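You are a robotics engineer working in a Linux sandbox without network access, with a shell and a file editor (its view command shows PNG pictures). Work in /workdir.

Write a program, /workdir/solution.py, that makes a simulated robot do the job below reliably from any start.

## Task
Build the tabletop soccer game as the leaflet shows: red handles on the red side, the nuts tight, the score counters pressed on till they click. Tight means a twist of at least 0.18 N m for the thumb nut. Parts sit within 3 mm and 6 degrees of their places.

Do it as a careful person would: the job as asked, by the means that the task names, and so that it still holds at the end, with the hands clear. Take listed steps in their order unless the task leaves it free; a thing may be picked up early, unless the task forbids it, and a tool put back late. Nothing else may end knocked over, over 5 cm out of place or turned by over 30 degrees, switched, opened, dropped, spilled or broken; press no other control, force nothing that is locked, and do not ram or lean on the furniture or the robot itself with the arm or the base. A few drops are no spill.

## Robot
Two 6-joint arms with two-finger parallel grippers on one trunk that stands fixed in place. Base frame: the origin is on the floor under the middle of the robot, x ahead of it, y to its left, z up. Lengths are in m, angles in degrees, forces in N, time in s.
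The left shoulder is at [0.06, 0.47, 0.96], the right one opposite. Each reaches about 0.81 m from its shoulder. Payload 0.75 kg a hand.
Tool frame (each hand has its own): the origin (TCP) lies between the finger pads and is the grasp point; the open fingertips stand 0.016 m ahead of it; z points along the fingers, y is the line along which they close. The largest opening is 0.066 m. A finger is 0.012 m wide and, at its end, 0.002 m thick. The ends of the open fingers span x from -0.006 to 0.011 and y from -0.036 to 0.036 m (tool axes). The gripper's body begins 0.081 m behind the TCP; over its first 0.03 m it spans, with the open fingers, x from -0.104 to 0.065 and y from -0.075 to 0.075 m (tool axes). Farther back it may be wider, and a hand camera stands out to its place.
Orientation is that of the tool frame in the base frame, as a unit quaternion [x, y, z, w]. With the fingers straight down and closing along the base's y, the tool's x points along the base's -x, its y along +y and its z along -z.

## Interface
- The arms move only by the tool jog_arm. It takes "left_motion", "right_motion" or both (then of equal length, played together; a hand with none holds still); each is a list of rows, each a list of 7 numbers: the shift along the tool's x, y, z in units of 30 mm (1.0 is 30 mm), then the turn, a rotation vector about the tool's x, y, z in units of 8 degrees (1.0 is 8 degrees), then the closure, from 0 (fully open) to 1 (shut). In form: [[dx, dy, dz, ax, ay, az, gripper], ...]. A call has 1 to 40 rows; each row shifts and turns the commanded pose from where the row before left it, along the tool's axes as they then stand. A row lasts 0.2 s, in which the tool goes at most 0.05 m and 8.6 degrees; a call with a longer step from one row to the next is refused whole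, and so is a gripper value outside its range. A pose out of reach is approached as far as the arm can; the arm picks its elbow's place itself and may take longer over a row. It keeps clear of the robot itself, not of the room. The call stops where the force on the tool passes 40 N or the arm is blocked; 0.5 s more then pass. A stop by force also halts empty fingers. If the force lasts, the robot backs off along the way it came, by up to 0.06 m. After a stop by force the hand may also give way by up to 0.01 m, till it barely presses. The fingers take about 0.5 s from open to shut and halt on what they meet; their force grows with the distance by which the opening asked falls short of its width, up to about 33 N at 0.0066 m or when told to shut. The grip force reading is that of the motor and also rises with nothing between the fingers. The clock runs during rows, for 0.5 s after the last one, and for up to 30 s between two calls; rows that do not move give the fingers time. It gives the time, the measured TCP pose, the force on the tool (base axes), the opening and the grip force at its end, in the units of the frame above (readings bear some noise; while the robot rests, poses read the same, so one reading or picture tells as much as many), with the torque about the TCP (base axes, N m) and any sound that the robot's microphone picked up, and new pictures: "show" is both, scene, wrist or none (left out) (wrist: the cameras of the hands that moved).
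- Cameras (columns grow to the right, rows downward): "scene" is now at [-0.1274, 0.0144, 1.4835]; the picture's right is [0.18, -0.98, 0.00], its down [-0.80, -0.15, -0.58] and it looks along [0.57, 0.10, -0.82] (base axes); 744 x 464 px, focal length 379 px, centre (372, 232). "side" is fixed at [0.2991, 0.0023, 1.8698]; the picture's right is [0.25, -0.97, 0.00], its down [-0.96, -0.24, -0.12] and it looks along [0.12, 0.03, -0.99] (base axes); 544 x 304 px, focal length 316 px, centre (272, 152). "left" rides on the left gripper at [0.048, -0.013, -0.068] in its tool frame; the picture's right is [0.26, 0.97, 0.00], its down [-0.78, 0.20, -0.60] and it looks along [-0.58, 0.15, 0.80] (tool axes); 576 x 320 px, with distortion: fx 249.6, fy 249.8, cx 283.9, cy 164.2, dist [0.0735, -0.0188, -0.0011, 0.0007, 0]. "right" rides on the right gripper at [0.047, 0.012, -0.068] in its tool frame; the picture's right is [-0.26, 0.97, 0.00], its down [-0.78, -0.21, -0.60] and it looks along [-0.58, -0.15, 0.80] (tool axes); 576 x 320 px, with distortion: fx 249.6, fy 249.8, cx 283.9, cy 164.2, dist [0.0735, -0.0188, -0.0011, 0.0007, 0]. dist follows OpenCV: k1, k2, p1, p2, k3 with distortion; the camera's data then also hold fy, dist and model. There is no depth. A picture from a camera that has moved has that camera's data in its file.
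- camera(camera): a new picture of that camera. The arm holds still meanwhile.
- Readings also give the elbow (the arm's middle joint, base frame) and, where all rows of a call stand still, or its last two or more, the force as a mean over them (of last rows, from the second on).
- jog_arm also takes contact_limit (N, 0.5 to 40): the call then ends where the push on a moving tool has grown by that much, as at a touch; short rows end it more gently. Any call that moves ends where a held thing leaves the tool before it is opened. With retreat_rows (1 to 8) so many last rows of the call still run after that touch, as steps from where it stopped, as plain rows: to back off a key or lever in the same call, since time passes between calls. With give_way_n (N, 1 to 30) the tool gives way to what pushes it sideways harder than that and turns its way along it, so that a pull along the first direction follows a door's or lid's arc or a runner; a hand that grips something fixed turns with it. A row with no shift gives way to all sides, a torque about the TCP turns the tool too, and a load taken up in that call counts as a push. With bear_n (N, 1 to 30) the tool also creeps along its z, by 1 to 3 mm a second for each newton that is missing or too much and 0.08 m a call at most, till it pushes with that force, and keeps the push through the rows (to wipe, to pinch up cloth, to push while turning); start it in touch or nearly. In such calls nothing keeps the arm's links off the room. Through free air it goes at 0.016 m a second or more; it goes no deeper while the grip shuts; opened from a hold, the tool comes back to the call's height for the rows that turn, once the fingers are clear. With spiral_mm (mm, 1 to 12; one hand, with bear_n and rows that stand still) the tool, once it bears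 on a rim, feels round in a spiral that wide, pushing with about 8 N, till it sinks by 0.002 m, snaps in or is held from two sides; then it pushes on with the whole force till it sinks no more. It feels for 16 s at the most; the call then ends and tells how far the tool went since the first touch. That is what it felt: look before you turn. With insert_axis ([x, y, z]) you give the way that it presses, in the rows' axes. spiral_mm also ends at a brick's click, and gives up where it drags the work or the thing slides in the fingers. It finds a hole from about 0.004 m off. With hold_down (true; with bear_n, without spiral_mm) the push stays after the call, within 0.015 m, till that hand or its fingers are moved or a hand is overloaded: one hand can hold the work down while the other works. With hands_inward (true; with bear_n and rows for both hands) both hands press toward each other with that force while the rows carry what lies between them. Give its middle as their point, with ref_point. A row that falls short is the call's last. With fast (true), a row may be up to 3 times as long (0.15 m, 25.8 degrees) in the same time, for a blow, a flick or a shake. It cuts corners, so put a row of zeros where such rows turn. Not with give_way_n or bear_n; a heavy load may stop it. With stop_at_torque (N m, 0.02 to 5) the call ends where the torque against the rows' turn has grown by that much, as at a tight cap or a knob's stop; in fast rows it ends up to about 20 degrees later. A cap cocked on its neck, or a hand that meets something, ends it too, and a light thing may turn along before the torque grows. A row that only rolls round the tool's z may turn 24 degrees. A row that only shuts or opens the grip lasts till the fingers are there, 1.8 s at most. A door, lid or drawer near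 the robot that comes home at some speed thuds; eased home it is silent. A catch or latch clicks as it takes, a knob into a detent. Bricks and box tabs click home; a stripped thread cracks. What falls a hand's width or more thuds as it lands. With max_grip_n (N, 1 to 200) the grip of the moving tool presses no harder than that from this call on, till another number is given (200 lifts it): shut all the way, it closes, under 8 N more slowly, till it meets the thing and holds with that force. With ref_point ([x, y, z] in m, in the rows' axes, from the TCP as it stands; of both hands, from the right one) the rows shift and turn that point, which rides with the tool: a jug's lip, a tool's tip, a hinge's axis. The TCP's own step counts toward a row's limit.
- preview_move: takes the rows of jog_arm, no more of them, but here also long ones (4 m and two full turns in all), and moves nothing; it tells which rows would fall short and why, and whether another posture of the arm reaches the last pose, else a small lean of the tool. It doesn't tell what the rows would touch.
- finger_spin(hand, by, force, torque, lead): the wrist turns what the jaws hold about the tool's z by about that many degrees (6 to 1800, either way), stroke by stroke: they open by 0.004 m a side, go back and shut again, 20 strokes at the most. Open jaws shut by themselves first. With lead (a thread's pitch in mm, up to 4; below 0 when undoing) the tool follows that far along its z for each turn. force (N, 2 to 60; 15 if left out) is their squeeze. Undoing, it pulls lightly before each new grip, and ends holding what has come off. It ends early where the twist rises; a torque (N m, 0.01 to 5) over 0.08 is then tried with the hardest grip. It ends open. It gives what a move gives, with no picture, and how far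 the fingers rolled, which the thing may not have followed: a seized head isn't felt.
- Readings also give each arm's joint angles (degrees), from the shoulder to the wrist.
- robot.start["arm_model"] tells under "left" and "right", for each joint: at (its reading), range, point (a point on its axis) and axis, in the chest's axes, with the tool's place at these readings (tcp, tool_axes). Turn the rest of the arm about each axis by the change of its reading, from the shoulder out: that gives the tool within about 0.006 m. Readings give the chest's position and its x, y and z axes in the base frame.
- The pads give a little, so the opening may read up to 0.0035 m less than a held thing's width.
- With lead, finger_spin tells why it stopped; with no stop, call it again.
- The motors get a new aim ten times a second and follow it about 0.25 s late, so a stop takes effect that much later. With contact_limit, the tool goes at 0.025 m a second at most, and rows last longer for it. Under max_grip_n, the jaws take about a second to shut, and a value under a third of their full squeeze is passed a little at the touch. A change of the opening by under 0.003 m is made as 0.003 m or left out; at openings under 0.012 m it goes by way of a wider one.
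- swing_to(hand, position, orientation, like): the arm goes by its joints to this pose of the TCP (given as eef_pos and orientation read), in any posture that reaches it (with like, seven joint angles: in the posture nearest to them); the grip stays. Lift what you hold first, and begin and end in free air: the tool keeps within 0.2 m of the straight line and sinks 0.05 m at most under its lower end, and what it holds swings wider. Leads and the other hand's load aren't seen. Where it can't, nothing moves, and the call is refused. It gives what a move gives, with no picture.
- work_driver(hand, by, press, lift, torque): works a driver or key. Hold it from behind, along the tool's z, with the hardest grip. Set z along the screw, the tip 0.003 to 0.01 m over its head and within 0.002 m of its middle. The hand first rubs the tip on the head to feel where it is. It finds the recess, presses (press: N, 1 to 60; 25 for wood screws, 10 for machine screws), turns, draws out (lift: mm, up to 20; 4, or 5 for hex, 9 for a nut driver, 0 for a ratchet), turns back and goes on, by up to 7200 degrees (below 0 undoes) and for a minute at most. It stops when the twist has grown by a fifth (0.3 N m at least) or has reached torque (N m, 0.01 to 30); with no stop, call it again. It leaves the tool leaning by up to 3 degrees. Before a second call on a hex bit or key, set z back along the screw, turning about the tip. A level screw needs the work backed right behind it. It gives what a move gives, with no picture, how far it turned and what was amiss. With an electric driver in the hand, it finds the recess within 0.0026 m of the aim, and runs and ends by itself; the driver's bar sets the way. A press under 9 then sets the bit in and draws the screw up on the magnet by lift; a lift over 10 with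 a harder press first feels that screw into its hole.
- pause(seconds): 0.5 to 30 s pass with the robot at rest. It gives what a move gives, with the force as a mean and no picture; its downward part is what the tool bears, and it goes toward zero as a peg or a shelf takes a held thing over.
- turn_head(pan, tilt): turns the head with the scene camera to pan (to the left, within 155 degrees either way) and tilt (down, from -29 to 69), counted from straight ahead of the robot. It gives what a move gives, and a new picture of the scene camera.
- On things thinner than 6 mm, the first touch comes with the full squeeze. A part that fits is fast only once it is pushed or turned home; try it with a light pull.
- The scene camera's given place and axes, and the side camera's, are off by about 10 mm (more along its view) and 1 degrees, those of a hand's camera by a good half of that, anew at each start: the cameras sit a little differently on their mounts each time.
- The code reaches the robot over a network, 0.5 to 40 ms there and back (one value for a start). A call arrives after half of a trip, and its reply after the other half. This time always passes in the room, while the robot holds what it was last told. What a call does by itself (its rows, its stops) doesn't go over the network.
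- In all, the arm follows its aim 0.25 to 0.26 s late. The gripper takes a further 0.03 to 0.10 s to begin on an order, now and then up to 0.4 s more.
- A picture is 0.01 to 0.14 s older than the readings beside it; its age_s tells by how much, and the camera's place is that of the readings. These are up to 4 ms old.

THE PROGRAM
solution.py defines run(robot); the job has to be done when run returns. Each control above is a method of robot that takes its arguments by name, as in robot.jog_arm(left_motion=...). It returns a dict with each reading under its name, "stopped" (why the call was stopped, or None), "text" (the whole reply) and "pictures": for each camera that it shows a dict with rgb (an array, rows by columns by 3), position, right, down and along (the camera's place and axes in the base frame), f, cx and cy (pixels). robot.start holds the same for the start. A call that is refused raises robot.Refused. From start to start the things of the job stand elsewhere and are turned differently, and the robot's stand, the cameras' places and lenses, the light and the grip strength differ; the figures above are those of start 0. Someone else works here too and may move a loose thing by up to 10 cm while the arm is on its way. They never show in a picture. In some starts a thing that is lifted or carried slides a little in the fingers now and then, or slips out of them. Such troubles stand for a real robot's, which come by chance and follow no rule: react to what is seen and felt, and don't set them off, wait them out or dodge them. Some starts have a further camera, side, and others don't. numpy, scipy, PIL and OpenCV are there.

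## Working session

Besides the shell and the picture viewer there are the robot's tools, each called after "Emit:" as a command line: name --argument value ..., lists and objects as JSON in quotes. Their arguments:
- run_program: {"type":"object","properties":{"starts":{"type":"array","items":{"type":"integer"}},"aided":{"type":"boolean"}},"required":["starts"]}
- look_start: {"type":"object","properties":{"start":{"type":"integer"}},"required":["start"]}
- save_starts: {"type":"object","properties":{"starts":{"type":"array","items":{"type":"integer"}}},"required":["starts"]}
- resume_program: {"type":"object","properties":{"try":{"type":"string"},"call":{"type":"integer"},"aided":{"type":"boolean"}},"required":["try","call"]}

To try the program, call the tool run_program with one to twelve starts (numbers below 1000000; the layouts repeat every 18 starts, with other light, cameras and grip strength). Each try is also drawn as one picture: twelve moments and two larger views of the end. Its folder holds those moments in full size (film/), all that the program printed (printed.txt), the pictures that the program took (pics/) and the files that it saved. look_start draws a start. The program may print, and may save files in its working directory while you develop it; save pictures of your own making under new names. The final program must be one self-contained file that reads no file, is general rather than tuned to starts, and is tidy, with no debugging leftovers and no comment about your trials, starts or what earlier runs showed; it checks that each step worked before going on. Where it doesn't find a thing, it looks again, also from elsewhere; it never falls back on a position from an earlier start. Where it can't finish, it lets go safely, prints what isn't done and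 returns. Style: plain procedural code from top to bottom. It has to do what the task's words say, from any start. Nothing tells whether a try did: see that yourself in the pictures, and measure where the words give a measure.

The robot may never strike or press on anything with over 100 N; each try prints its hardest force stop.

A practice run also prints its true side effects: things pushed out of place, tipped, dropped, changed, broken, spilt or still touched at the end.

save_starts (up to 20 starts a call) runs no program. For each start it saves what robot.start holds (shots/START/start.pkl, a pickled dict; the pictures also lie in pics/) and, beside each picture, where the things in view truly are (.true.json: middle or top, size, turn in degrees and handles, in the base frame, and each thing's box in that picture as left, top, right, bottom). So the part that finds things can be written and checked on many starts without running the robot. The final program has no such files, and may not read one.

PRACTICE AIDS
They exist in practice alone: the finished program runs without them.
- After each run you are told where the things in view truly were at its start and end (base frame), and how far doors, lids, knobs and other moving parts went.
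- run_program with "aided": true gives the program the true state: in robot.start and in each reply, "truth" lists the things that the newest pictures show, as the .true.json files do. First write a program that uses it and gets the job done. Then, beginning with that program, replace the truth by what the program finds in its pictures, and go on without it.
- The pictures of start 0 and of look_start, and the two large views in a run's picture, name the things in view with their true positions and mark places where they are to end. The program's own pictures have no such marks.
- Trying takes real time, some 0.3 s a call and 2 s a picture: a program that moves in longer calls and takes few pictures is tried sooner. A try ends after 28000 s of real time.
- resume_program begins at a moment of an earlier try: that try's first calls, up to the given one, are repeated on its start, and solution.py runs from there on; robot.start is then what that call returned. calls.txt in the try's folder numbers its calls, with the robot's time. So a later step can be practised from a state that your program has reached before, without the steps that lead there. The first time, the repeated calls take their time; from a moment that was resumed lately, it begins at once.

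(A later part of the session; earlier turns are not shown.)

```bash
cd /workdir; cat src/ii_box.py; cat src/d_parts.py
```

```text
# ---------------------------------------------------------------- bringing the box within reach

HANDLE_ENDS = np.array([[x, y, 0] for x in (-95, 95) for y in (-154, 154)]) * MM


def stud_distances(boxes):
    """For each hand, pose of the box and stud: how far the stud is from the shoulder."""
    return np.array([length((apply(boxes, STUDS) - shoulder(hand))[..., :2]) for hand in HANDS])


def unhandiness(boxes):
    """How far each pose of the box is from lying across the robot's front, on the table,
    with every stud in easy reach and with room for the rods' handles."""
    cost = np.interp(stud_distances(boxes).min(0).max(-1), [0.54, 0.63, 0.83], [0, 3.6, 30])
    cost += 4 * ramp(STATE["front"] - apply(boxes, BOX_RIM)[..., 0].min(-1), TABLE_RIM, 0.04) ** 2
    cost += 3 * ramp(apply(boxes, HANDLE_ENDS)[..., 0].min(-1) - DECK_EDGE[0], 0.023, -0.007) ** 2
    return cost + 2 * np.abs(boxes[..., 1, 3]) + 2 * np.abs(boxes[..., 0, 0])


def riders():
    """The parts that lie on the box without being fitted yet, each with its pose in the box's frame."""
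    box = THINGS["box"]["T"]
    return {part["name"]: inverse(box) @ part["T"] for part in loose() if distance_from_box(box, middle_of(part)) == 0}


def box_ways(around):
    """Ways (stacks of poses) to places where the box lies handier, clear of the things around, each with its cost."""
    box = THINGS["box"]
    room = cv2.distanceTransform((heights_of(around) < TABLE + MM).astype(np.uint8), cv2.DIST_L2, 5) * CELL

    def crowding(poses, overhang):
        rim = apply(poses, BOX_RIM)
        edges = np.minimum(rim[..., 0] - STATE["front"] + overhang, STATE["front"] + 0.42 - rim[..., 0])
        return np.square(ramp(np.minimum(room[cells_of(rim)], edges + 0.02), 0.02, 0)).max(-1)

    start, at_present = np.r_[box["T"][:2, 3], yaw_of(box["T"])], unhandiness(box["T"])
    ends = np.array([[x, y, start[2] + wrapped(across + skew - start[2])]
                     for x in np.arange(max(STATE["front"] + 0.08, DECK_EDGE[0] + 0.183), STATE["front"] + 0.25, 0.005)
                     for y in np.arange(-0.25, 0.25, 0.01) for across in (-90, 90) for skew in (-16, -8, 0, 8, 16)])
    poses = shift(ends[:, 0], ends[:, 1], TABLE) @ turn("z", ends[:, 2])
    cost = unhandiness(poses) + 8 * crowding(poses, 0) + 2 * length(ends[:, :2] - start[:2]) + np.abs(ends[:, 2] - start[2]) / 200
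    u = np.linspace(0, 1, 31)[:, None]
    bends = np.mgrid[-0.06:0.061:0.015, -0.06:0.061:0.015, :1].reshape(3, -1).T
    ways = []
    for k in np.argsort(cost)[:min(24, np.sum(cost < at_present - 0.5))]:
        shares = np.stack([np.c_[u ** p, u ** q, u ** r] for p, q, r in ((1, 1, 1), (2, 1, 1), (3, 3, 1), (1, 3, 1), (1, 1, 2))])
        tracks = (start + shares * (ends[k] - start))[:, None] + np.sin(np.pi * u) * bends[:, None]
        tracks = tracks.reshape(-1, len(u), 3)
        poses = shift(tracks[..., 0], tracks[..., 1], TABLE) @ turn("z", tracks[..., 2])
        left, right = stud_distances(poses).max(2)
        stretch = np.maximum(left, right[:, ::-1]).min(1)
        effort = 20 * crowding(poses, 0.04).mean(1) + 3 * length(np.diff(tracks[..., :2], axis=1)).sum(1) + 2 * ramp(stretch, 0.64, 0.74)
        if cost[k] + effort.min() < at_present + 1.5:
            ways.append((cost[k] + effort.min(), poses[effort.argmin()]))
    return ways


def in_way(parts, way):
    """The parts that the box would come close to."""
    distances = [distance_from_box(way, apply(part["T"], part["corners"])).min(1) for part in parts]
    return [part for part, distance in zip(parts, distances) if distance.min() < min(18 * MM, distance[0] - 3 * MM)]


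def box_holds(way):
    """Each hand's tool poses as far along the way as the arms can go, and how awkward that is.
    A hand holds a stud of its own, which can turn between the fingers, or, once the rails are on, the rail beside it."""
    railed, yaws = THINGS["rail 1"]["fitted"], yaw_of(way)[:, None]
    spots, wide, tools, costs = apply(way, STUDS * [0.64 if railed else 1, 1, 1]), obstacles(THINGS["box"])[2], {}, {}
    for hand in HANDS:
        outward = spots - shoulder(hand)
        heading = np.arctan2(outward[..., 1], outward[..., 0]) / DEG
        heading = yaws + 180 * np.round((heading - yaws)[0] / 180) if railed else heading
        tools[hand] = pose(spots) @ pointing(heading, np.arange(0, 46, 5.0)[:, None, None]) @ shift(-2.5 * MM, 0, -11 * MM)
        cost = strain(hand, tools[hand]) + np.linspace(0, 0.5, 10)[:, None, None]
        cost += 5 * ramp(gap(wide, tools[hand].reshape(-1, 4, 4), BODY_POINTS), 0.015, 0).reshape(cost.shape)
        costs[hand] = np.maximum.accumulate(cost, 1)
    apart = np.minimum.accumulate(spots[:, :, None, 1] - spots[:, None, :, 1]) > 0.08
    total = costs["left"].min(0)[:, :, None] + costs["right"].min(0)[:, None, :] + np.linspace(15, 0, len(way))[:, None, None]
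    total = np.where(apart, total + 50 * (0.3 - length(STUDS[:, None] - STUDS)), np.inf)
    last, *chosen = np.unravel_index(total.argmin(), total.shape)
    return total.min(), {hand: tools[hand][costs[hand][:, last, k].argmin(), :last + 1, k] for hand, k in zip(HANDS, chosen)}


def drag_box(way, holds):
    """Takes the box with both hands and slides it along the way. The shoulders' swing is soft, so its command is made to lead."""
    box = THINGS["box"]
    for hand in HANDS:
        set_opening(hand, 0.036)
        travel(hand, raised(holds[hand][0], 0.03))
    for hand in HANDS:
        T, score = measure(wrist_view(hand), box, box["T"], np.diag([3, 3, 1.5, 0.4, 0.4, 1]), blockers(others(box)))
        moved = (apply(T, STUDS) - apply(box["T"], STUDS))[length(apply(box["T"], STUDS) - holds[hand][0, :3, 3]).argmin()]
        print("  stud", hand, round(score, 2), moved / MM)  # DEV
        if score < least_score(box) - 0.15 or length(moved) > 0.008:
            raise RuntimeError("the box isn't where it was")
        settle(hand, pose(moved) @ holds[hand][0], 1.5)
    for hand in HANDS:
        set_opening(hand, 0)
    lead, riding = {hand: np.zeros(6) for hand in HANDS}, riders()
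    for k in [*range(1, len(holds["left"])), -1, -1]:
        if min(opening(hand) for hand in HANDS) < 0.002:
            break
        wanted = {hand: joints_for(hand, holds[hand][k]) for hand in HANDS}
        follow({hand: [wanted[hand] + lead[hand]] for hand in HANDS}, rest=False, free=False)
        for hand in HANDS:
            lead[hand][0] = np.clip(0.8 * (lead[hand] + wanted[hand] - read_joints(hand))[0], -6, 6)
        place(box, way[:len(holds["left"])][k])
        box["checked"] = False
        for name, T in riding.items():
            THINGS[name].update(T=box["T"] @ T, checked=False)
    for hand in HANDS:
        relax(hand)
    for hand in HANDS:
        set_opening(hand, 0.036)
    for hand in HANDS:
        park(hand)


def set_aside(part, way):
    """Takes a part out of the box's way."""
    part["asides"] += 1
    if locate(part):
        hop = plan_hop(part, with_rests=False, box_way=way)
        print("aside", part["name"], hop["hand"], round(hop["cost"], 1), tiltof(hop["before"] @ hop["grasp"]), tiltof(hop["after"] @ hop["grasp"]), "w%d" % (hop["width"] / MM), show(hop["after"]))  # DEV
        pick_up(part, hop)
        set_down(hop["hand"], hop["after"])


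def bring_box():
    """One step toward having the box where the hands can turn a nut on every stud. True if it is there."""
    box = THINGS["box"]
    if not locate(box):
        raise RuntimeError("the box isn't to be seen")
    place(box, levelled(box["T"]))
    around = [thing for thing in others(box) if not thing["fitted"] and thing["name"] not in riders()]
    small = [part for part in around if part["kind"] in ("nut", "counter") and part["asides"] < 2]
    ways = box_ways(around) + box_ways([thing for thing in around if not any(thing is part for part in small)])
    options = [(cost + 0.7 * len(in_way(small, way)), way, *box_holds(way)) for cost, way in ways]
    options = [option for option in options if np.isfinite(option[2])]
    if not options:
        return True
    _, way, _, holds = min(options, key=lambda option: option[0] + 0.3 * option[2])
    print("drag to", show(way[-1]), len(holds["left"]), "reach %.3f" % stud_distances(way[-1]).min(0).max(), [p["name"] for p in in_way(small, way)])  # DEV
    if in_way(small, way):
        set_aside(in_way(small, way)[0], way)
    else:
        for hand in HANDS:
            park(hand)
        drag_box(way, holds)
    return False


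# ---------------------------------------------------------------- the parts of the game (mm)

STUDS = np.array([[x, y, 80] for x in (-125, 125) for y in (-81, 81)]) * MM
BOX_RIM = np.array([[x, y, 0] for x in np.linspace(-167, 167, 23) for y in np.linspace(-87, 87, 13) if abs(x) == 167 or abs(y) == 87]) * MM


def bead(radius, half_length, axis, at):
    return lathe([(half_length * np.sin(a), radius * np.cos(a)) for a in np.array([-70, -25, 25, 70]) * DEG], axis, at, 10)


def box_solid():
    """+x is the blue end and +y the blue side."""
    pieces = [("brown", block(-167, 167, -87, 87, 0, 10)), ("green", block(-125, 125, -75, 75, 9, 10.05)),
              ("other", block(-0.8, 0.8, -75, 75, 9, 10.1))]
    for s, colour in ((1, "blue"), (-1, "red")):
        pieces += [("other", block(s * 87.5, s * 125, -35, 35, 9, 10.1)), (colour, block(s * 89, s * 123.5, -33.5, 33.5, 9, 10.15)),
                   (colour, block(-133, 133, s * 76, s * 87.1, 18, 40.5)), ("yellow", block(-137, 137, s * 75, s * 87, 10, 52))]
        cuts = [-137, -95, -32, 32, 95, 137]
        for k in range(5):
            left, right = k > 0, k < 4
            a, b = cuts[k] + 4.6 * left, cuts[k + 1] - 4.6 * right
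            side = [(a, 51), (a, 62), (a + 3 * left, 68), (b - 3 * right, 68), (b, 62), (b, 51)]
            pieces.append(("yellow", prism(side, 1, s * 75, s * 87)))
        for t in (1, -1):
            pieces += [("yellow", block(s * a, s * b, t * c, t * d, 10, 68))
                       for a, b, c, d in ((125, 137, 41, 76), (125, 128.6, 36, 42), (133.4, 137, 36, 42))]
            pieces.append(("other", lathe([(67, 2.9), (87.6, 2.9), (89, 2.1)], at=(s * 125, t * 81, 0), sides=12)))
    return solid(pieces)


def goal_solid(colour):
    """Open toward -x, with a tongue on each side and two pegs on its roof."""
    pieces = [(colour, block(0, 38, -35, 35, 58, 64)), (colour, block(35, 38, -35, 35, 0, 63)),
              ("other", block(34.8, 37, -31, 31, 0.05, 58))]
    for s in (1, -1):
        pieces += [(colour, block(0, 38, s * 31, s * 35, 0, 63)), (colour, block(4, 8, s * 34, s * 40, 0, 58)),
                   (colour, lathe([(63, 3), (70.5, 3), (71, 2.5)], at=(19, s * 17, 0), sides=12))]
    return solid(pieces, rounding=1)


def rod_solid(colour, players):
    """The shaft lies along y, with the handle at -y."""
    pieces = [("black", lathe([(-109, 4), (111, 4)], 1, sides=12)),
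              (colour, lathe([(-108, 9.6), (-142, 10.3), (-151, 8.8), (-154, 5.8)], 1, sides=12))]
    pieces += [("black", lathe([(y - 4, 7), (y + 4, 7)], 1, sides=12)) for y in (-55, 55)]
    for y in players:
        pieces += [("other", bead(6, 6, 2, (0, y, 14))), (colour, block(-5.5, 5.5, y - 8, y + 8, -10, 9)),
                   ("other", block(-5.3, 5.3, y - 7.9, y + 7.9, -21, -9)), (colour, block(-2.7, 2.7, y - 4.5, y + 4.5, -34, -20)),
                   ("black", block(-4, 4, y - 6.5, y + 6.5, -42, -33))]
    return solid(pieces)


def rail_solid():
    return solid([("brown", block(-139, 139, -10, 10, 0, 12))]
                 + [("other", lathe([(-0.05, 3.9), (12.05, 3.9)], at=(x, 0, 0), sides=12)) for x in (-125, 125)], rounding=0.8)


def nut_solid():
    return solid([("black", lathe([(4, 13.4), (15, 13.4)])), ("black", lathe([(0, 8), (5, 8)], sides=12)),
                  ("other", lathe([(-0.05, 3.4), (15.05, 3.4)], sides=12))], rounding=0.8)


def counter_solid(colour):
    pieces = [("cream", block(-8, 8, -30, 30, 0, 9))] + [(colour, bead(7.3, 4.2, 1, (0, k * 9.2, 20))) for k in range(-2, 3)]
    for s in (1, -1):
        pieces += [("cream", block(-8, 8, s * 26, s * 30, 8, 28)), ("other", lathe([(-0.05, 3.6), (9.05, 3.6)], at=(0, s * 17, 0), sides=10))]
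    return solid(pieces)


def board_solid():
    return solid([("tan", block(-130, 130, -165, 165, 0, 8))] + [("tan", block(25, 125, y - 5, y + 5, 7, 16)) for y in (-75, 75)], 4)


def rack_solid():
    return solid([("tan", block(-115, 115, -150, 150, 0, 8))] + [("tan", block(-108, 108, y - 5, y + 5, 7, 64)) for y in (-71, 89)], 4)


def finger_section(z, width):
    """The corners of one finger's cross-section at this place along the tool, with the fingers `width` apart."""
    k = (16 - z) / 36
    return np.array([[x, width / MM / 2 + y, z] for x in (-2.5 - 12.4 * k, 7.5 + 7.5 * k) for y in (3.45 * k, min(1.5 + 15.8 * k, 42))])


def finger_pieces(width, back):
    return [("black", np.vstack([finger_section(16, width), finger_section(back, width)]) * [1, s, 1]) for s in (1, -1)]


def resting(model, turns):
    """The poses in which the solid, turned in these ways, lies on the plane z = 0."""
    return [shift(z=-apply(R, np.vstack(model["corners"]))[:, 2].min()) @ R for R in turns]


THINGS = {}


def add_thing(name, kind, model, colour, anchor, grain, rests):
    """A thing shows `colour` at its point `anchor`, and is searched for on a grid of `grain` mm. T is its pose, once seen.
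    It is `checked` once a hand's camera has seen it there, `fast` when tight or clicked home, and `fitted` when its step is done."""
    corners = np.vstack(model["corners"])
    THINGS[name] = dict(name=name, kind=kind, model=model, colour=COLOURS.index(colour), anchor=np.array(anchor) * MM, grain=grain,
                        rests=rests, corners=corners, middle=(corners.min(0) + corners.max(0)) / 2, T=None,
                        checked=False, fast=False, fitted=False, misses=0, asides=0, facing=0.15 * UP * (kind == "nut"))


def list_things():
    THINGS.clear()
    level = np.eye(4)
    add_thing("box", "box", box_solid(), "green", (0, 0, 10), 12, [level])
    add_thing("board", "tray", board_solid(), "tan", (0, 0, 8), 14, [level])
    add_thing("rack", "tray", rack_solid(), "tan", (0, -110, 8), 14, [level])
    for colour in ("red", "blue"):
        model = goal_solid(colour)
        add_thing(colour + " goal", "goal", model, colour, (19, 0, 61), 6,
                  resting(model, [level, turn("y", 90), turn("y", -90), turn("x", 86), turn("x", -86)]))
    for role, players in (("striker", (-30, 30)), ("keeper", (0,))):
        for colour in ("red", "blue"):
            model = rod_solid(colour, players)
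            add_thing("%s %s rod" % (colour, role), "rod", model, colour, (0, -130, 0), 6,
                      [shift(z=50 * MM)] + resting(model, [turn("x", 14), turn("y", 90), turn("y", -90)]))
    for number in (1, 2):
        model = rail_solid()
        add_thing("rail %d" % number, "rail", model, "brown", (0, 0, 6), 6, resting(model, [level, turn("x", 90)]))
    for colour in ("red", "blue"):
        model = counter_solid(colour)
        add_thing(colour + " counter", "counter", model, colour, (0, 0, 20), 4, resting(model, [level, turn("y", 90), turn("y", 180)]))
    for number in (1, 2, 3, 4):
        model = nut_solid()
        add_thing("nut %d" % number, "nut", model, "black", (0, 0, 9), 4, resting(model, [turn("y", a) for a in (0, 22, 42, 90, 180)]))


def middle_of(thing, T=None):
    return apply(thing["T"] if T is None else T, thing["middle"])


def levelled(T):
    return shift(*T[:2, 3], TABLE) @ turn("z", yaw_of(T))


def distance_from_box(poses, points):
    """For each pose of the box and each point: how far the point lies beside the box."""
    return length(np.maximum(np.abs(apply(inverse(poses), points)) - BOX_RIM.max(0), 0)[..., :2])


def others(*but):
    """The things whose places on the table are known."""
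    return [thing for thing in THINGS.values() if thing["T"] is not None and not any(thing is b for b in but)]


def is_fixture(thing):
    return thing["fitted"] or thing["kind"] in ("box", "tray")


def fixtures(*but):
    return [thing for thing in others(*but) if is_fixture(thing)]


def loose(*but):
    return [thing for thing in others(*but) if not is_fixture(thing)]


def place(thing, T):
    """Notes a new pose of the thing (None: it is lost). What is fitted to the box goes along with it."""
    thing["T"] = T
    if thing["kind"] == "box":
        if T is not None:
            STATE["blue end"] = T[:3, 0]
        for part in THINGS.values():
            if part["fitted"]:
                part["T"] = None if T is None else T @ part["seat"]


def blockers(things):
    return [(thing["model"], thing["T"]) for thing in things]


def doubt(thing, T, mm):
    """A spread for the thing's pose (a matrix): shifts, and turns about its own axes, that move it by about `mm`."""
    radii = np.array([length(np.delete(thing["corners"] - thing["middle"], k, 1)).max() for k in range(3)])
    spread = np.eye(6) * mm
    most = dict(nut=(20, 20, 0.1), rail=(4, 20, 20)).get(thing["kind"], 20)
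    spread[3:, 3:] = T[:3, :3] * np.minimum(mm * MM / radii / DEG, most)
    return spread


# ---------------------------------------------------------------- a map of heights over the table

CELL = 2 * MM
MAP_CORNER, MAP_SIZE = np.array([0.1, -0.8]), (400, 850)


def cells_of(points):
    index = np.rint((points[..., :2] - MAP_CORNER) / CELL).astype(int)
    return index[..., 0].clip(0, MAP_SIZE[0] - 1), index[..., 1].clip(0, MAP_SIZE[1] - 1)


def heights_of(things):
    heights = np.full(MAP_SIZE, TABLE, np.float32)
    for thing in things:
        if thing.get("mapped") is not thing["T"]:
            i, j = cells_of(apply(thing["T"], thing["corners"]))
            patch = np.s_[i.min():i.max() + 1, j.min():j.max() + 1]
            spots = MAP_CORNER + CELL * np.moveaxis(np.mgrid[patch], 0, -1)
            above = np.r_[middle_of(thing)[:2], TABLE + 20]
            rays = np.c_[(spots.reshape(-1, 2) - above[:2]) / 20, -np.ones(spots[..., 0].size)]
            depth = np.concatenate([cast(thing["model"], shift(*-above) @ thing["T"], part)[0] for part in np.array_split(rays, len(rays) // 2000 + 1)])
            thing.update(mapped=thing["T"], patch=patch, top=(above[2] - depth).reshape(spots.shape[:2]))
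        heights[thing["patch"]] = np.maximum(heights[thing["patch"]], thing["top"])
    return heights


def widened(heights, mm):
    size = 2 * round(mm * MM / CELL) + 1
    return cv2.dilate(heights, cv2.getStructuringElement(cv2.MORPH_ELLIPSE, (size, size)))
```

```bash
cd /workdir; cat src/e_seeing.py; cat src/f_moving.py
```

```text
# ---------------------------------------------------------------- finding things

TABLE_RIM = 12 * MM
LEAST_FIT = dict(box=0.4, tray=0.45, goal=0.52, rod=0.3, rail=0.45, counter=0.33, nut=0.43)  # in the head's camera
LEAST_SCORE = dict(box=1.05, tray=0.9, goal=1.2, rod=1.0, rail=1.2, counter=1.0, nut=1.36)   # in a hand's camera
FACES = dict(goal=(0, "z"), nut=(2, "x"))  # the axis that tells the part's front, and that of the half turn which reverses it


def nearest_blur(pixels):
    return min((1, 2, 4, 8), key=lambda blur: abs(np.log(blur / pixels)))


def without_others(view, thing):
    """The view with blanks for the other loose things, and for whatever has the thing's colour on the fixed ones."""
    blank = np.zeros(view["hidden"].shape, np.uint8)
    for other in fixtures(thing) + loose(thing):
        for colour, corners in zip(other["model"]["colours"], other["model"]["corners"]):
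            if other["kind"] != "tray" or thing["kind"] == "tray":
                shade(view, blank, apply(inverse(view["T"]) @ other["T"], corners), int(colour == thing["colour"] or not is_fixture(other)))
    layers(view, 1)
    return dict(view, hidden=view["hidden"] | (blank > 0), layers={0: view["layers"][0]})


def guesses(view, thing, spots):
    """Rough poses at which the thing might rest with its anchor over one of the spots, best first."""
    eye, grain = inverse(view["T"]), thing["grain"] * MM
    hiding = [(other["model"], eye @ other["T"]) for other in fixtures(thing)]
    distance = np.median(apply(eye, spots)[:, 2])
    blur = nearest_blur(0.7 * grain * view["K"][0, 0] / distance)
    coloured = layers(view, blur)[thing["colour"]]
    if thing["kind"] == "tray":
        coloured = cv2.dilate(coloured, np.ones((6 * blur, 6 * blur)))
    found = []
    for rank, rest in enumerate(thing["rests"]):
        anchor = apply(rest, thing["anchor"])
        seeds = spots + UP * anchor[2]
        seeds = seeds[at_pixels(coloured, project(view, apply(eye, seeds))) > 64]
        seeds = seeds[in_sight(view, apply(eye, seeds + UP * 3 * MM), hiding if thing["kind"] != "tray" else ())]
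        radius = length(apply(rest, thing["corners"])[:, :2] - anchor[:2]).max()
        count = int(np.ceil(30 * DEG * radius / (1.5 * grain)))
        fine_turns = (np.arange(count) - (count - 1) / 2) * 30 / count
        regions = np.floor(seeds[:, :2] / (0.3 * distance)) @ [1, 1000]
        for region in np.unique(regions):
            group = seeds[regions == region]
            for yaw in [0] if thing["kind"] == "nut" and abs(rest[2, 2]) > 0.99 else range(0, 360, 30):
                about = turn("z", yaw) @ shift(*-anchor) @ rest
                pattern = template(view, thing["model"], eye @ pose(group.mean(0)) @ about, most=50)
                if pattern is not None:
                    poses = (pose(group)[:, None] @ turn("z", fine_turns) @ about).reshape(-1, 4, 4)
                    fit = rating(view, pattern, eye @ poses, blur)
                    found.append((fit.max(), poses[fit.argmax()], 0.03 * (rank > 0)))
    return [(T, handicap) for _, T, handicap in sorted(found, key=lambda item: item[2] - item[0])]


def find(view, thing, near=None, within=0.04):
    """Poses at which the thing fits the picture, anywhere on the table or near a point, each with its fit; the best first."""
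    grain, eye = thing["grain"] * MM, inverse(view["T"])
    spots = np.mgrid[STATE["front"]:STATE["front"] + 0.5:grain, STATE["right"] + 0.03:STATE["left"] - 0.03:grain, :1].reshape(3, -1).T
    spots[:, 2] = heights_of(fixtures(thing))[cells_of(spots)]
    if near is not None:
        spots = spots[length((spots - near)[:, :2]) < within]
    spots = spots[in_sight(view, apply(eye, spots + UP * 0.02), ())]
    if not len(spots):
        return []
    view = without_others(view, thing)
    tried, found = [], []
    for T, handicap in guesses(view, thing, spots):
        outline_points = apply(T, thing["corners"])
        if len(tried) < 8 and all(np.abs(outline_points - before).max() > 2.5 * grain for before in tried):
            tried.append(outline_points)
            spread = doubt(thing, T, 0.7 * thing["grain"])
            spread[2] *= min(1, 0.2 / (view["T"][2, 3] - TABLE))
            T, fit = search(view, thing["model"], T, spread, blockers(fixtures(thing)), tries=300)
            found.append((T, fit - handicap))
    found.sort(key=lambda item: -item[1])
    if thing["kind"] == "box" and found and found[0][1] > 0:
        T, fit = found[0]
        ends = [T, T @ turn("z", 180)]
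        found = [(max(ends, key=lambda T: T[:3, 0] @ STATE["blue end"] if "blue end" in STATE else match(view, thing["model"], T, (), 1500)), fit)]
    return found


def match(view, model, T, hiding, most=400):
    """How well the solid at T fits the picture."""
    eye = inverse(view["T"])
    pattern = template(view, model, eye @ T, [(m, eye @ B) for m, B in hiding], most)
    return 0.0 if pattern is None else float(rating(view, pattern, (eye @ T)[None], 1)[0])


def nut_signs(view, thing, T):
    """More evidence for a nut at T. Its top may gleam pale round the dark bore.
    A shadow may pass for a nut that is seen edge on, or that reaches into the table."""
    if thing["kind"] != "nut":
        return 0.0
    C, rings = inverse(view["T"]) @ T, np.array([lathe([(z, 0), (z, 6.5)], sides=8) for z in (0, 15)]) * MM
    rgb = between_pixels(view["rgb"], project(view, apply(C, rings)))
    gleam = ramp((rgb[:, 8:].min((1, 2)) - rgb[:, 0].max(1)).max(), 15, 50)
    edge_on = ramp(abs(C[:3, 2] @ C[:3, 3]) / length(C[:3, 3]), 0.45, 0.2)
    return 0.22 * gleam - 0.15 * edge_on - ramp(TABLE - apply(T, thing["corners"])[:, 2].min(), 4 * MM, 24 * MM)


def measure(view, thing, T, spread, hiding, widths=(0.6, 1, 1, 1, 1.5, 2, 3)):
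    """The thing's pose near T by a close picture, and a score: the fit plus the share of its edges that are met."""
    model, random, results = thing["model"], np.random.default_rng(0), []
    for width in (0, *widths):
        wider = spread * max(width, 1)
        start = search(view, model, nudged(T, 0.6 * width * spread @ random.standard_normal(6)), wider, hiding)[0] if width else T
        found, met, _ = refine([view], model, start, wider, hiding, expected=T)
        score, surprise = match(view, model, found, hiding) + met, length(np.linalg.solve(spread, nudge_between(T, found)))
        score += nut_signs(view, thing, found)
        results.append((score - 0.02 * surprise, found, score))
    return max(results, key=lambda result: result[0])[1:]


def least_score(thing):
    """What a close picture has to score. The bar sinks for a thing that keeps being missed."""
    return LEAST_SCORE[thing["kind"]] - 0.04 * min(thing["misses"], 5)


def sample_points(thing, T):
    marks = thing["model"]["p"]
    return apply(T, marks[np.linspace(0, len(marks) - 1, 24).astype(int)])


def share_shown(view, thing, T):
    """The share of the thing at T that the picture shows from near enough."""
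    eye = inverse(view["T"])
    points = apply(eye, sample_points(thing, T))
    hiding = [(other["model"], eye @ other["T"]) for other in others(thing) if thing["kind"] not in ("box", "tray")]
    return np.mean(in_sight(view, points, hiding) & (length(points) < 0.3 + length(thing["corners"] - thing["middle"]).max()))


def is_another(view, thing, T):
    """Whether what is seen at T is rather another part of the same kind."""
    for other in THINGS.values():
        if other is not thing and other["kind"] == thing["kind"] and other["colour"] == thing["colour"]:
            if other["checked"] and other["T"] is not None and length(middle_of(other) - middle_of(thing, T)) < 0.013:
                return True
            if thing["kind"] == "rod" and match(view, other["model"], T, ()) > match(view, thing["model"], T, ()) + 0.03:
                return True
    return False


def way_round(view, thing, T, score):
    """A goal that is turned round, or a nut upside down, looks much the same, so the pictures' votes on that are added up.
    Gives the likelier of the two poses and its score."""
    if thing["kind"] not in FACES or score < least_score(thing) - 0.25:
        return T, score
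    face, axis = FACES[thing["kind"]]
    twin = T @ pose(thing["anchor"]) @ turn(axis, 180) @ pose(-thing["anchor"])
    twin, twin_score = measure(view, thing, twin, doubt(thing, twin, 2), blockers(others(thing)), (1,))
    vote = score - nut_signs(view, thing, T) - twin_score + nut_signs(view, thing, twin)
    facing = thing["facing"] + vote * T[:3, face]
    thing["facing"] = facing * min(1, 0.2 / (length(facing) + 1e-9))
    if abs(score - twin_score) < 0.1 or facing @ T[:3, face] < 0: print("    way round", thing["name"], round(score, 2), round(twin_score, 2), facing @ T[:3, face] >= 0)  # DEV
    return (T, score) if facing @ T[:3, face] >= 0 else (twin, twin_score)


def recognise(view, thing, near, within):
    """Measures the thing where it was, or else searches the close picture round a point. Notes it if it is there; gives the score."""
    hiding, results = blockers(others(thing)), [(None, 0.0)]
    enough = 0.25 if is_fixture(thing) else 0.6

    def consider(T, mm, widths):
        spread = doubt(thing, T, mm)
        if is_fixture(thing):
            T, spread = levelled(T), np.diag([mm, mm, 1, 0.3, 0.3, 0.3 * mm])
        T, score = measure(view, thing, T, spread, hiding, widths)
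        if not is_another(view, thing, T):
            results.append((T, score * ramp(share_shown(view, thing, T), 0, enough)))

    if thing["T"] is not None:
        consider(thing["T"], 2 if thing["checked"] else 5, (1, 2))
    if results[-1][1] < least_score(thing) + (0.1 if thing["checked"] else 0.3 if thing["kind"] == "box" else 9):
        if thing["kind"] == "tray" and thing["T"] is not None:
            consider(thing["T"] @ turn("z", 180), 5, (1, 2))
        else:
            for T, _ in find(view, thing, near, within):
                consider(T, 2, (1,))
        if thing["kind"] == "rod" and THINGS["box"]["T"] is not None:
            T = THINGS["box"]["T"] @ seats_of(thing)[0]
            if length((apply(T, thing["anchor"]) - near)[:2]) < within:
                consider(T, 5, (1, 2))
    T, score = max(results, key=lambda result: result[1])
    if thing["kind"] == "nut" and not thing["fast"] and -0.35 < score - least_score(thing) < 0.1:
        for yaw in range(0, 360, 60):
            consider(pose(middle_of(thing, T)) @ turn("z", yaw) @ turn("y", 35) @ pose(-thing["middle"]), 2, (1,))
    T, score = way_round(view, thing, *max(results, key=lambda result: result[1]))
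    if thing["kind"] == "nut" and thing["checked"] and T is not None and length(middle_of(thing, T) - middle_of(thing)) < 5 * MM:
        score += 0.12
    if score > least_score(thing):
        if not thing["checked"] or length(middle_of(thing, T) - middle_of(thing)) > 0.005: print("    seen", thing["name"], round(score, 2), show(T), "" if thing["T"] is None else ((middle_of(thing, T) - middle_of(thing)) / MM).round())  # DEV
        place(thing, T)
        thing["checked"] = True
    return score


def forget(thing):
    if thing["T"] is not None: print("    forget", thing["name"], show(thing["T"]))  # DEV
    place(thing, None)
    thing["checked"] = False


def take_in(view, *but):
    """Brings what is known up to date with a close picture: things that it should show, and things that are missing."""
    centre = on_plane(view, [view["K"][0, 2], 100], TABLE)
    for thing in THINGS.values():
        if thing["fitted"] or any(thing is other for other in but):
            continue
        if thing["T"] is not None and share_shown(view, thing, thing["T"]) > (0.3 if is_fixture(thing) else 0.7):
            score = recognise(view, thing, apply(thing["T"], thing["anchor"]), 0.035)
            if score < least_score(thing) - 0.25:
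                thing["checked"] = False
                if not is_fixture(thing):
                    forget(thing)
        if thing["T"] is None:
            recognise(view, thing, centre, 0.18)


def find_table(view):
    """Notes the table's near and side edges, where the bright top gives way to the dark below."""
    spots = np.moveaxis(np.mgrid[0.1:0.7:2 * MM, -0.9:1.1:2 * MM, TABLE:TABLE + 1], 0, -1)[:, :, 0]
    grey = between_pixels(view["rgb"], project(view, apply(inverse(view["T"]), spots))).min(2)
    ahead = np.median(grey[:, 275:700], 1)
    front = np.argmax((ahead[10:] - ahead[:-10])[:190]) + 5
    across = np.median(grey[front + 10:front + 110], 0)
    rise = across[10:] - across[:-10]
    STATE.update(front=spots[front, 0, 0] + TABLE_RIM, right=spots[0, np.argmax(rise[:330]) + 5, 1],
                 left=spots[0, np.argmin(rise[700:]) + 705, 1])


def scene_view():
    """A new picture of the head's camera, which stays aimed at the table."""
    view = view_of(STATE["robot"].camera(camera="scene")["pictures"]["scene"])
    view["T"] = STATE.get("head camera", view["T"])
    view["white"] = white_of([view])
    return view


def correct_head_camera(view):
    """Corrects the given pose of the head's camera by the box, whose pose the hands' cameras have measured."""
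    box = THINGS["box"]
    spread = np.diag([8, 8, 8, 0.8, 0.8, 0.8])
    spread[:3, 3:] = np.cross(np.eye(3), box["T"][:3, 3] - view["T"][:3, 3]).T * 0.8 * DEG / MM
    seen, _ = (find(view, box, box["T"][:3, 3], 0.07) or [(box["T"], 0)])[0]
    seen, _ = search(view, box["model"], pose(seen[:3, 3], box["T"][:3, :3]), spread / 4)
    seen, _, _ = refine([view], box["model"], seen, spread, expected=box["T"])
    STATE["head camera"] = view["T"] = box["T"] @ inverse(seen) @ view["T"]


def survey(view, things):
    """Searches a picture of the whole table for these things."""
    for thing in things:
        forget(thing)
        for T, fit in find(view, thing)[:1]:
            if fit > LEAST_FIT[thing["kind"]]:
                place(thing, levelled(T) if is_fixture(thing) else T)


# ---------------------------------------------------------------- keeping clear of things

def gripper_points():
    """Points on the shut fingers (with the side that each opens to) and on the gripper's body."""
    sections = [finger_section(z, 0) for z in (16, 12, 7, 1, -6, -14, -23, -33, -45, -58, -70)]
    finger = np.vstack(sections + [(s[[0, 1]] + s[[2, 3]]) / 2 for s in sections[3:]])
    plate = [(x, y, z) for x in (-40, -20, 0, 20, 40) for y in range(-75, 76, 25) for z in (-81, -111, -141) if z == -81 or abs(x) == 40]
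    motor = [(x, y, z) for x in (-104, -82, -60) for y in (-25, 0, 25) for z in (-83, -115, -145, -175)]
    camera = [(x, y, z) for x in (32, 48, 65) for y in (-30, -10, 10, 30) for z in (-60, -85, -110)]
    wrist = lathe([(-140, 45), (-175, 45), (-210, 45), (-245, 45)], sides=8)
    return (np.vstack([finger, finger * [1, -1, 1]]) * MM, np.repeat([[0, 1, 0], [0, -1, 0]], len(finger), 0),
            np.vstack([plate, motor, camera, wrist]) * MM)


FINGER_POINTS, FINGER_SIDES, BODY_POINTS = gripper_points()
DECK_EDGE = np.array([0.182, 0, 0.865])
OVER_PARTS = TABLE + 0.075


def obstacles(*but):
    """Height maps with three widths of margin. The widest also holds the robot's own deck and the leaflet at the back."""
    heights = heights_of(others(*but))
    wide = widened(heights, 12)
    wide[cells_of(np.array([STATE["front"] + 0.44, 0]))[0]:] = TABLE + 0.32
    wide[:cells_of(DECK_EDGE)[0]] = DECK_EDGE[2]
    return widened(heights, 2), widened(heights, 6), wide


def gap(heights, tools, points):
    """How high the lowest of the points stays over the map, for each tool pose."""
    gaps = [np.zeros(0)]
    for part in np.array_split(tools, len(tools) // 400 + 1):
        spots = apply(part, points)
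        gaps.append((spots[..., 2] - heights[cells_of(spots)]).min(-1))
    return np.concatenate(gaps)


def fingers_at(width):
    return FINGER_POINTS + FINGER_SIDES * width / 2


def held_pose(hand):
    return tool_pose(hand) @ ARMS[hand]["grip"]


def letdown_cost(tools):
    """Makes poses dear that are close to one at which something has gone wrong."""
    cost = np.zeros(len(tools))
    for T in STATE["letdowns"]:
        cost += 2 * (length(tools[:, :3, 3] - T[:3, 3]) < 0.04) * ((tools[:, :3, :3] * T[:3, :3]).sum((1, 2)) > 2.8)
    return cost


def travel(hand, T):
    """Takes the tool to T: up as far as is needed, across by the joints, and down. Loads go low, empty hands high."""
    regain_aim(hand)
    arm, here, wide = ARMS[hand], tool_pose(hand), obstacles()[2]
    points = np.vstack([BODY_POINTS, fingers_at(opening(hand))])
    if arm["holds"] is None:
        wide = np.maximum(wide, OVER_PARTS)
    else:
        points = np.vstack([points, apply(arm["grip"], arm["holds"]["model"]["p"][::12])])
    routes = []
    for level in np.arange(min(here[2, 3], T[2, 3]), max(here[2, 3], T[2, 3], 1.0) + 0.01, 0.01):
        A, B = raised(here, max(level - here[2, 3], 0)), raised(T, max(level - T[2, 3], 0))
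        across = sweep(hand, A, B)
        routes.append((min(gap(wide, arm_pose(hand, sweep(hand, A, B, 3)), points).min(), 0.018), -level, A, across, B))
    _, _, A, across, B = max(routes, key=lambda route: route[:2])
    arm["bound for"] = T
    follow({hand: np.vstack([joints_for(hand, line(here, A, 0.02)), across - arm["offsets"], joints_for(hand, line(B, T, 0.02))])})


def park(hand):
    """Moves the hand out of the way of the other hand and of the scene camera."""
    spot = shift(0.3, 0.5 * SIDE[hand], 1.05) @ pointing(0, 0)
    if length(tool_pose(hand)[:3, 3] - spot[:3, 3]) > 0.03:
        travel(hand, spot)


def other_hand(hand):
    return HANDS[hand == "left"]


# ---------------------------------------------------------------- looking with the hands' cameras

def hide_fingers(view, mount, width):
    mask = np.zeros(view["hidden"].shape, np.uint8)
    for _, corners in finger_pieces(width, -50):
        shade(view, mask, apply(inverse(mount), corners * MM), 1)
    return view["hidden"] | (cv2.dilate(mask, np.ones((7, 7))) > 0)


def wrist_picture(hand):
    """A new picture of the hand's camera, with the joint readings that belong to it."""
    command({hand: [ARMS[hand]["aim"]]}, show="wrist")
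    view = view_of(STATE["reply"]["pictures"][hand])
    view["joints"] = read_joints(hand)
    return view


def wrist_view(hand):
    arm, view = ARMS[hand], wrist_picture(hand)
    view["tool"] = arm_pose(hand, view["joints"] + arm["offsets"])
    view.update(T=view["tool"] @ arm["mount"], white=arm["white"], hidden=hide_fingers(view, arm["mount"], opening(hand)))
    return view


def viewpoints(hand, target, points, distances, but=()):
    """Tool poses whose camera has the target beside the fingers, with a cost that grows where the points don't show."""
    arm = ARMS[hand]
    heading, tilt, roll, distance = (g.ravel() for g in np.meshgrid(range(0, 360, 30), (0, 15, 30, 45), range(0, 360, 30), distances))
    R = pointing(heading, tilt, roll)
    ray = rays_of(arm["lens"], [arm["lens"]["K"][0, 2], 70])
    spot = apply(arm["mount"], distance[:, None] * ray / length(ray))
    tools = pose(target - (R[:, :3, :3] @ spot[..., None])[..., 0]) @ R
    cost = 2 * strain(hand, tools) + 4 * distance + letdown_cost(tools)
    usable = np.isfinite(cost) & ((tilt > 0) | (heading == 0))
    usable[usable] = gap(np.maximum(obstacles()[2], OVER_PARTS), tools[usable], np.vstack([BODY_POINTS, fingers_at(OPEN)])) > 0.02
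    tools, cost = tools[usable], cost[usable]
    if not len(tools):
        return np.eye(4)[None], np.array([np.inf])
    cameras = tools @ arm["mount"]
    sight = cameras[:, None, :3, 3] - points
    steps = points[:, None] + sight[:, :, None] * np.linspace(0.04, 0.6, 20)[:, None]
    unseen = (heights_of(others(*but))[cells_of(steps)] > steps[..., 2]).any(-1)
    unseen |= at_pixels(hide_fingers(arm["lens"], arm["mount"], OPEN), project(arm["lens"], apply(inverse(cameras), points)))
    slope = np.arccos(sight[..., 2].mean(1) / length(sight.mean(1))) / DEG
    way = np.abs(arm_joints(hand, tools) - read_joints(hand)).max(1)
    return tools, cost + 5 * unseen.mean(1) + ((slope - 22) / 25) ** 2 + way / 500


def look_at(points, distance, but=()):
    """A picture of the points, from about this far, by the hand that sees them best."""
    options = {hand: viewpoints(hand, points.mean(0), points, distance + np.array([0, 0.04, 0.08]), but) for hand in HANDS}
    hand = min(HANDS, key=lambda hand: options[hand][1].min())
    tools, cost = options[hand]
    if not np.isfinite(cost.min()):
        return None
    park(other_hand(hand))
    travel(hand, tools[cost.argmin()])
    set_opening(hand, OPEN)
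    return wrist_view(hand)


def look_for(thing):
    """Takes a close look at where the thing was last seen, and more from elsewhere until it is sure. True if it is found."""
    for attempt, within in enumerate((0.035, 0.14, 0.035)):
        near, size = apply(thing["T"], thing["anchor"]), length(thing["corners"] - thing["middle"]).max()
        view = look_at(sample_points(thing, thing["T"]), 0.16 + 0.5 * size + 0.4 * (within - 0.035), [thing])
        if view is None:
            break
        score = recognise(view, thing, near, within)
        print("look", thing["name"], round(score, 2), show(thing["T"]))  # DEV
        take_in(view, thing)
        keep(view, "look " + thing["name"], [(t, t["T"]) for t in others()])  # DEV
        found = score > least_score(thing)
        sure = length(apply(thing["T"], thing["anchor"]) - near) < 0.025 and (thing["kind"] != "goal" or length(thing["facing"]) > 0.1)
        if found and (sure or attempt == 2):
            return True
        if not found and attempt:
            break
        thing["checked"] = False
        STATE["letdowns"].append(view["tool"])
    forget(thing)
    return False


def locate(thing):
    """Finds the thing with a hand's camera: where it was, where the head's camera sees it, or anywhere on the table."""
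    likely = next((middle_of(other) for other in (thing, THINGS["board"]) if other["T"] is not None), UP)
    if thing["T"] is not None and look_for(thing):
        return True
    for hand in HANDS:
        park(hand)
    survey(scene_view(), [thing])
    if thing["T"] is not None and look_for(thing):
        return True
    thing["misses"] += 1
    spots = np.mgrid[0.06:0.4:0.15, STATE["right"] + 0.12:STATE["left"] - 0.08:0.17, :1].reshape(3, -1).T + [STATE["front"], 0, TABLE]
    for spot in sorted(spots, key=lambda spot: length(spot - likely)):
        view = look_at(spot + block(-60, 60, -70, 70, 15, 16) * MM, 0.22)
        if view is not None:
            take_in(view)
            keep(view, "sweep " + thing["name"], [(t, t["T"]) for t in others()])  # DEV
            if thing["T"] is not None and look_for(thing):
                return True
    return False


# ---------------------------------------------------------------- calibration: joint offsets and camera mounts

def adjust(sightings, finger_poses):
    """Finds the joints' offsets, the cameras' mounts and the box's pose that agree best with what the cameras saw."""
    box, start = THINGS["box"], THINGS["box"]["T"]

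    def unpack(x):
        arms = {hand: (y[:6], nudged(ARMS[hand]["given mount"], y[6:])) for hand, y in zip(HANDS, (x[:12], x[12:24]))}
        return arms, nudged(shift(*start[:2, 3], TABLE) @ turn("z", yaw_of(start)), [x[24], x[25], 0, 0, 0, x[26]])

    def misses(x):
        arms, B = unpack(x)
        return np.array([nudge_between(B, arm_pose(hand, q + arms[hand][0]) @ arms[hand][1] @ C) for hand, q, C in sightings])

    def residuals(x):
        fingers = [nudge_between(np.eye(4), unpack(x)[0][hand][1] @ C) / [0.2, 0.2, 0.5, 0.4, 0.4, 0.1] for hand, C in finger_poses.items()]
        usual = np.tile([2] * 6 + [10] * 3 + [0.7] * 3, 2)
        return np.r_[(misses(x) / [0.7, 0.7, 0.7, 0.2, 0.2, 0.15]).ravel(), np.ravel(fingers), x[:24] / usual, x[24:] / 50]

    x = least_squares(residuals, np.zeros(27), loss="soft_l1", ftol=1e-4).x
    arms, box["T"] = unpack(x)
    for hand in HANDS:
        ARMS[hand]["offsets"], ARMS[hand]["mount"] = arms[hand]
    return length(misses(x)[:, :3])


def varied_views(hand, count=7):
    """Pictures of the box from postures that differ as much as they can."""
    box = THINGS["box"]
    tools, cost = viewpoints(hand, middle_of(box) + [0, 0.03 * SIDE[hand], 0], sample_points(box, box["T"]), (0.2, 0.25), [box])
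    tools = tools[(cost < cost.min() + 2.5) & (tools[:, 2, 3] > TABLE + 0.15)]
    joints = arm_joints(hand, tools) / [15, 15, 25, 30, 25, 80]
    chosen = [length(joints - joints.mean(0)).argmin()]
    while len(chosen) < count:
        chosen.append(length(joints[:, None] - joints[chosen]).min(1).argmax())
    views = []
    for k in sorted(chosen, key=lambda k: joints[k, 5]):
        travel(hand, tools[k])
        views.append(wrist_picture(hand))
    park(hand)
    return views


def calibrate():
    """The readings are some degrees off. Pictures of the box and of the fingers show by how much. True if they agree."""
    box, sightings, finger_poses, right_way_round = THINGS["box"], [], {}, 0
    fingers = solid(finger_pieces(OPEN, -20), 1)
    for hand in HANDS:
        arm, views = ARMS[hand], varied_views(hand)
        blend = dict(views[0], rgb=np.mean([view["rgb"] for view in views], 0), T=arm["given mount"], layers={})
        spread = np.diag([8, 8, 8, 0.6, 0.6, 0.6])
        T = refine([blend], fingers, search(blend, fingers, np.eye(4), spread, rounds=3)[0], spread, expected=np.eye(4))[0]
        finger_poses[hand] = inverse(blend["T"]) @ T
        arm["mount"] = inverse(finger_poses[hand])
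        for view in views:
            view.update(T=arm_pose(hand, view["joints"] + arm["offsets"]) @ arm["mount"], hidden=hide_fingers(view, arm["mount"], OPEN))
        arm["white"] = white_of(views)
        while views:
            view = views.pop()
            view.update(T=arm_pose(hand, view["joints"] + arm["offsets"]) @ arm["mount"], white=arm["white"])
            spread = np.diag([15, 15, 8, 2, 2, 3])
            T, fit = search(view, box["model"], box["T"], spread, rounds=3)
            T, met, _ = refine([view], box["model"], T, spread)
            if fit > 0.5 and met > 0.6:
                sightings.append((hand, view["joints"], inverse(view["T"]) @ T))
                misses = adjust(sightings, finger_poses)
                right_way_round += match(view, box["model"], T, (), 1500) - match(view, box["model"], T @ turn("z", 180), (), 1500)
    print("way round", right_way_round)  # DEV
    place(box, box["T"] @ turn("z", 180 * (right_way_round < 0)))
    return all(sum(miss < 2.5 for miss, sighting in zip(misses, sightings) if sighting[0] == hand) >= 5 for hand in HANDS) if sightings else False
```

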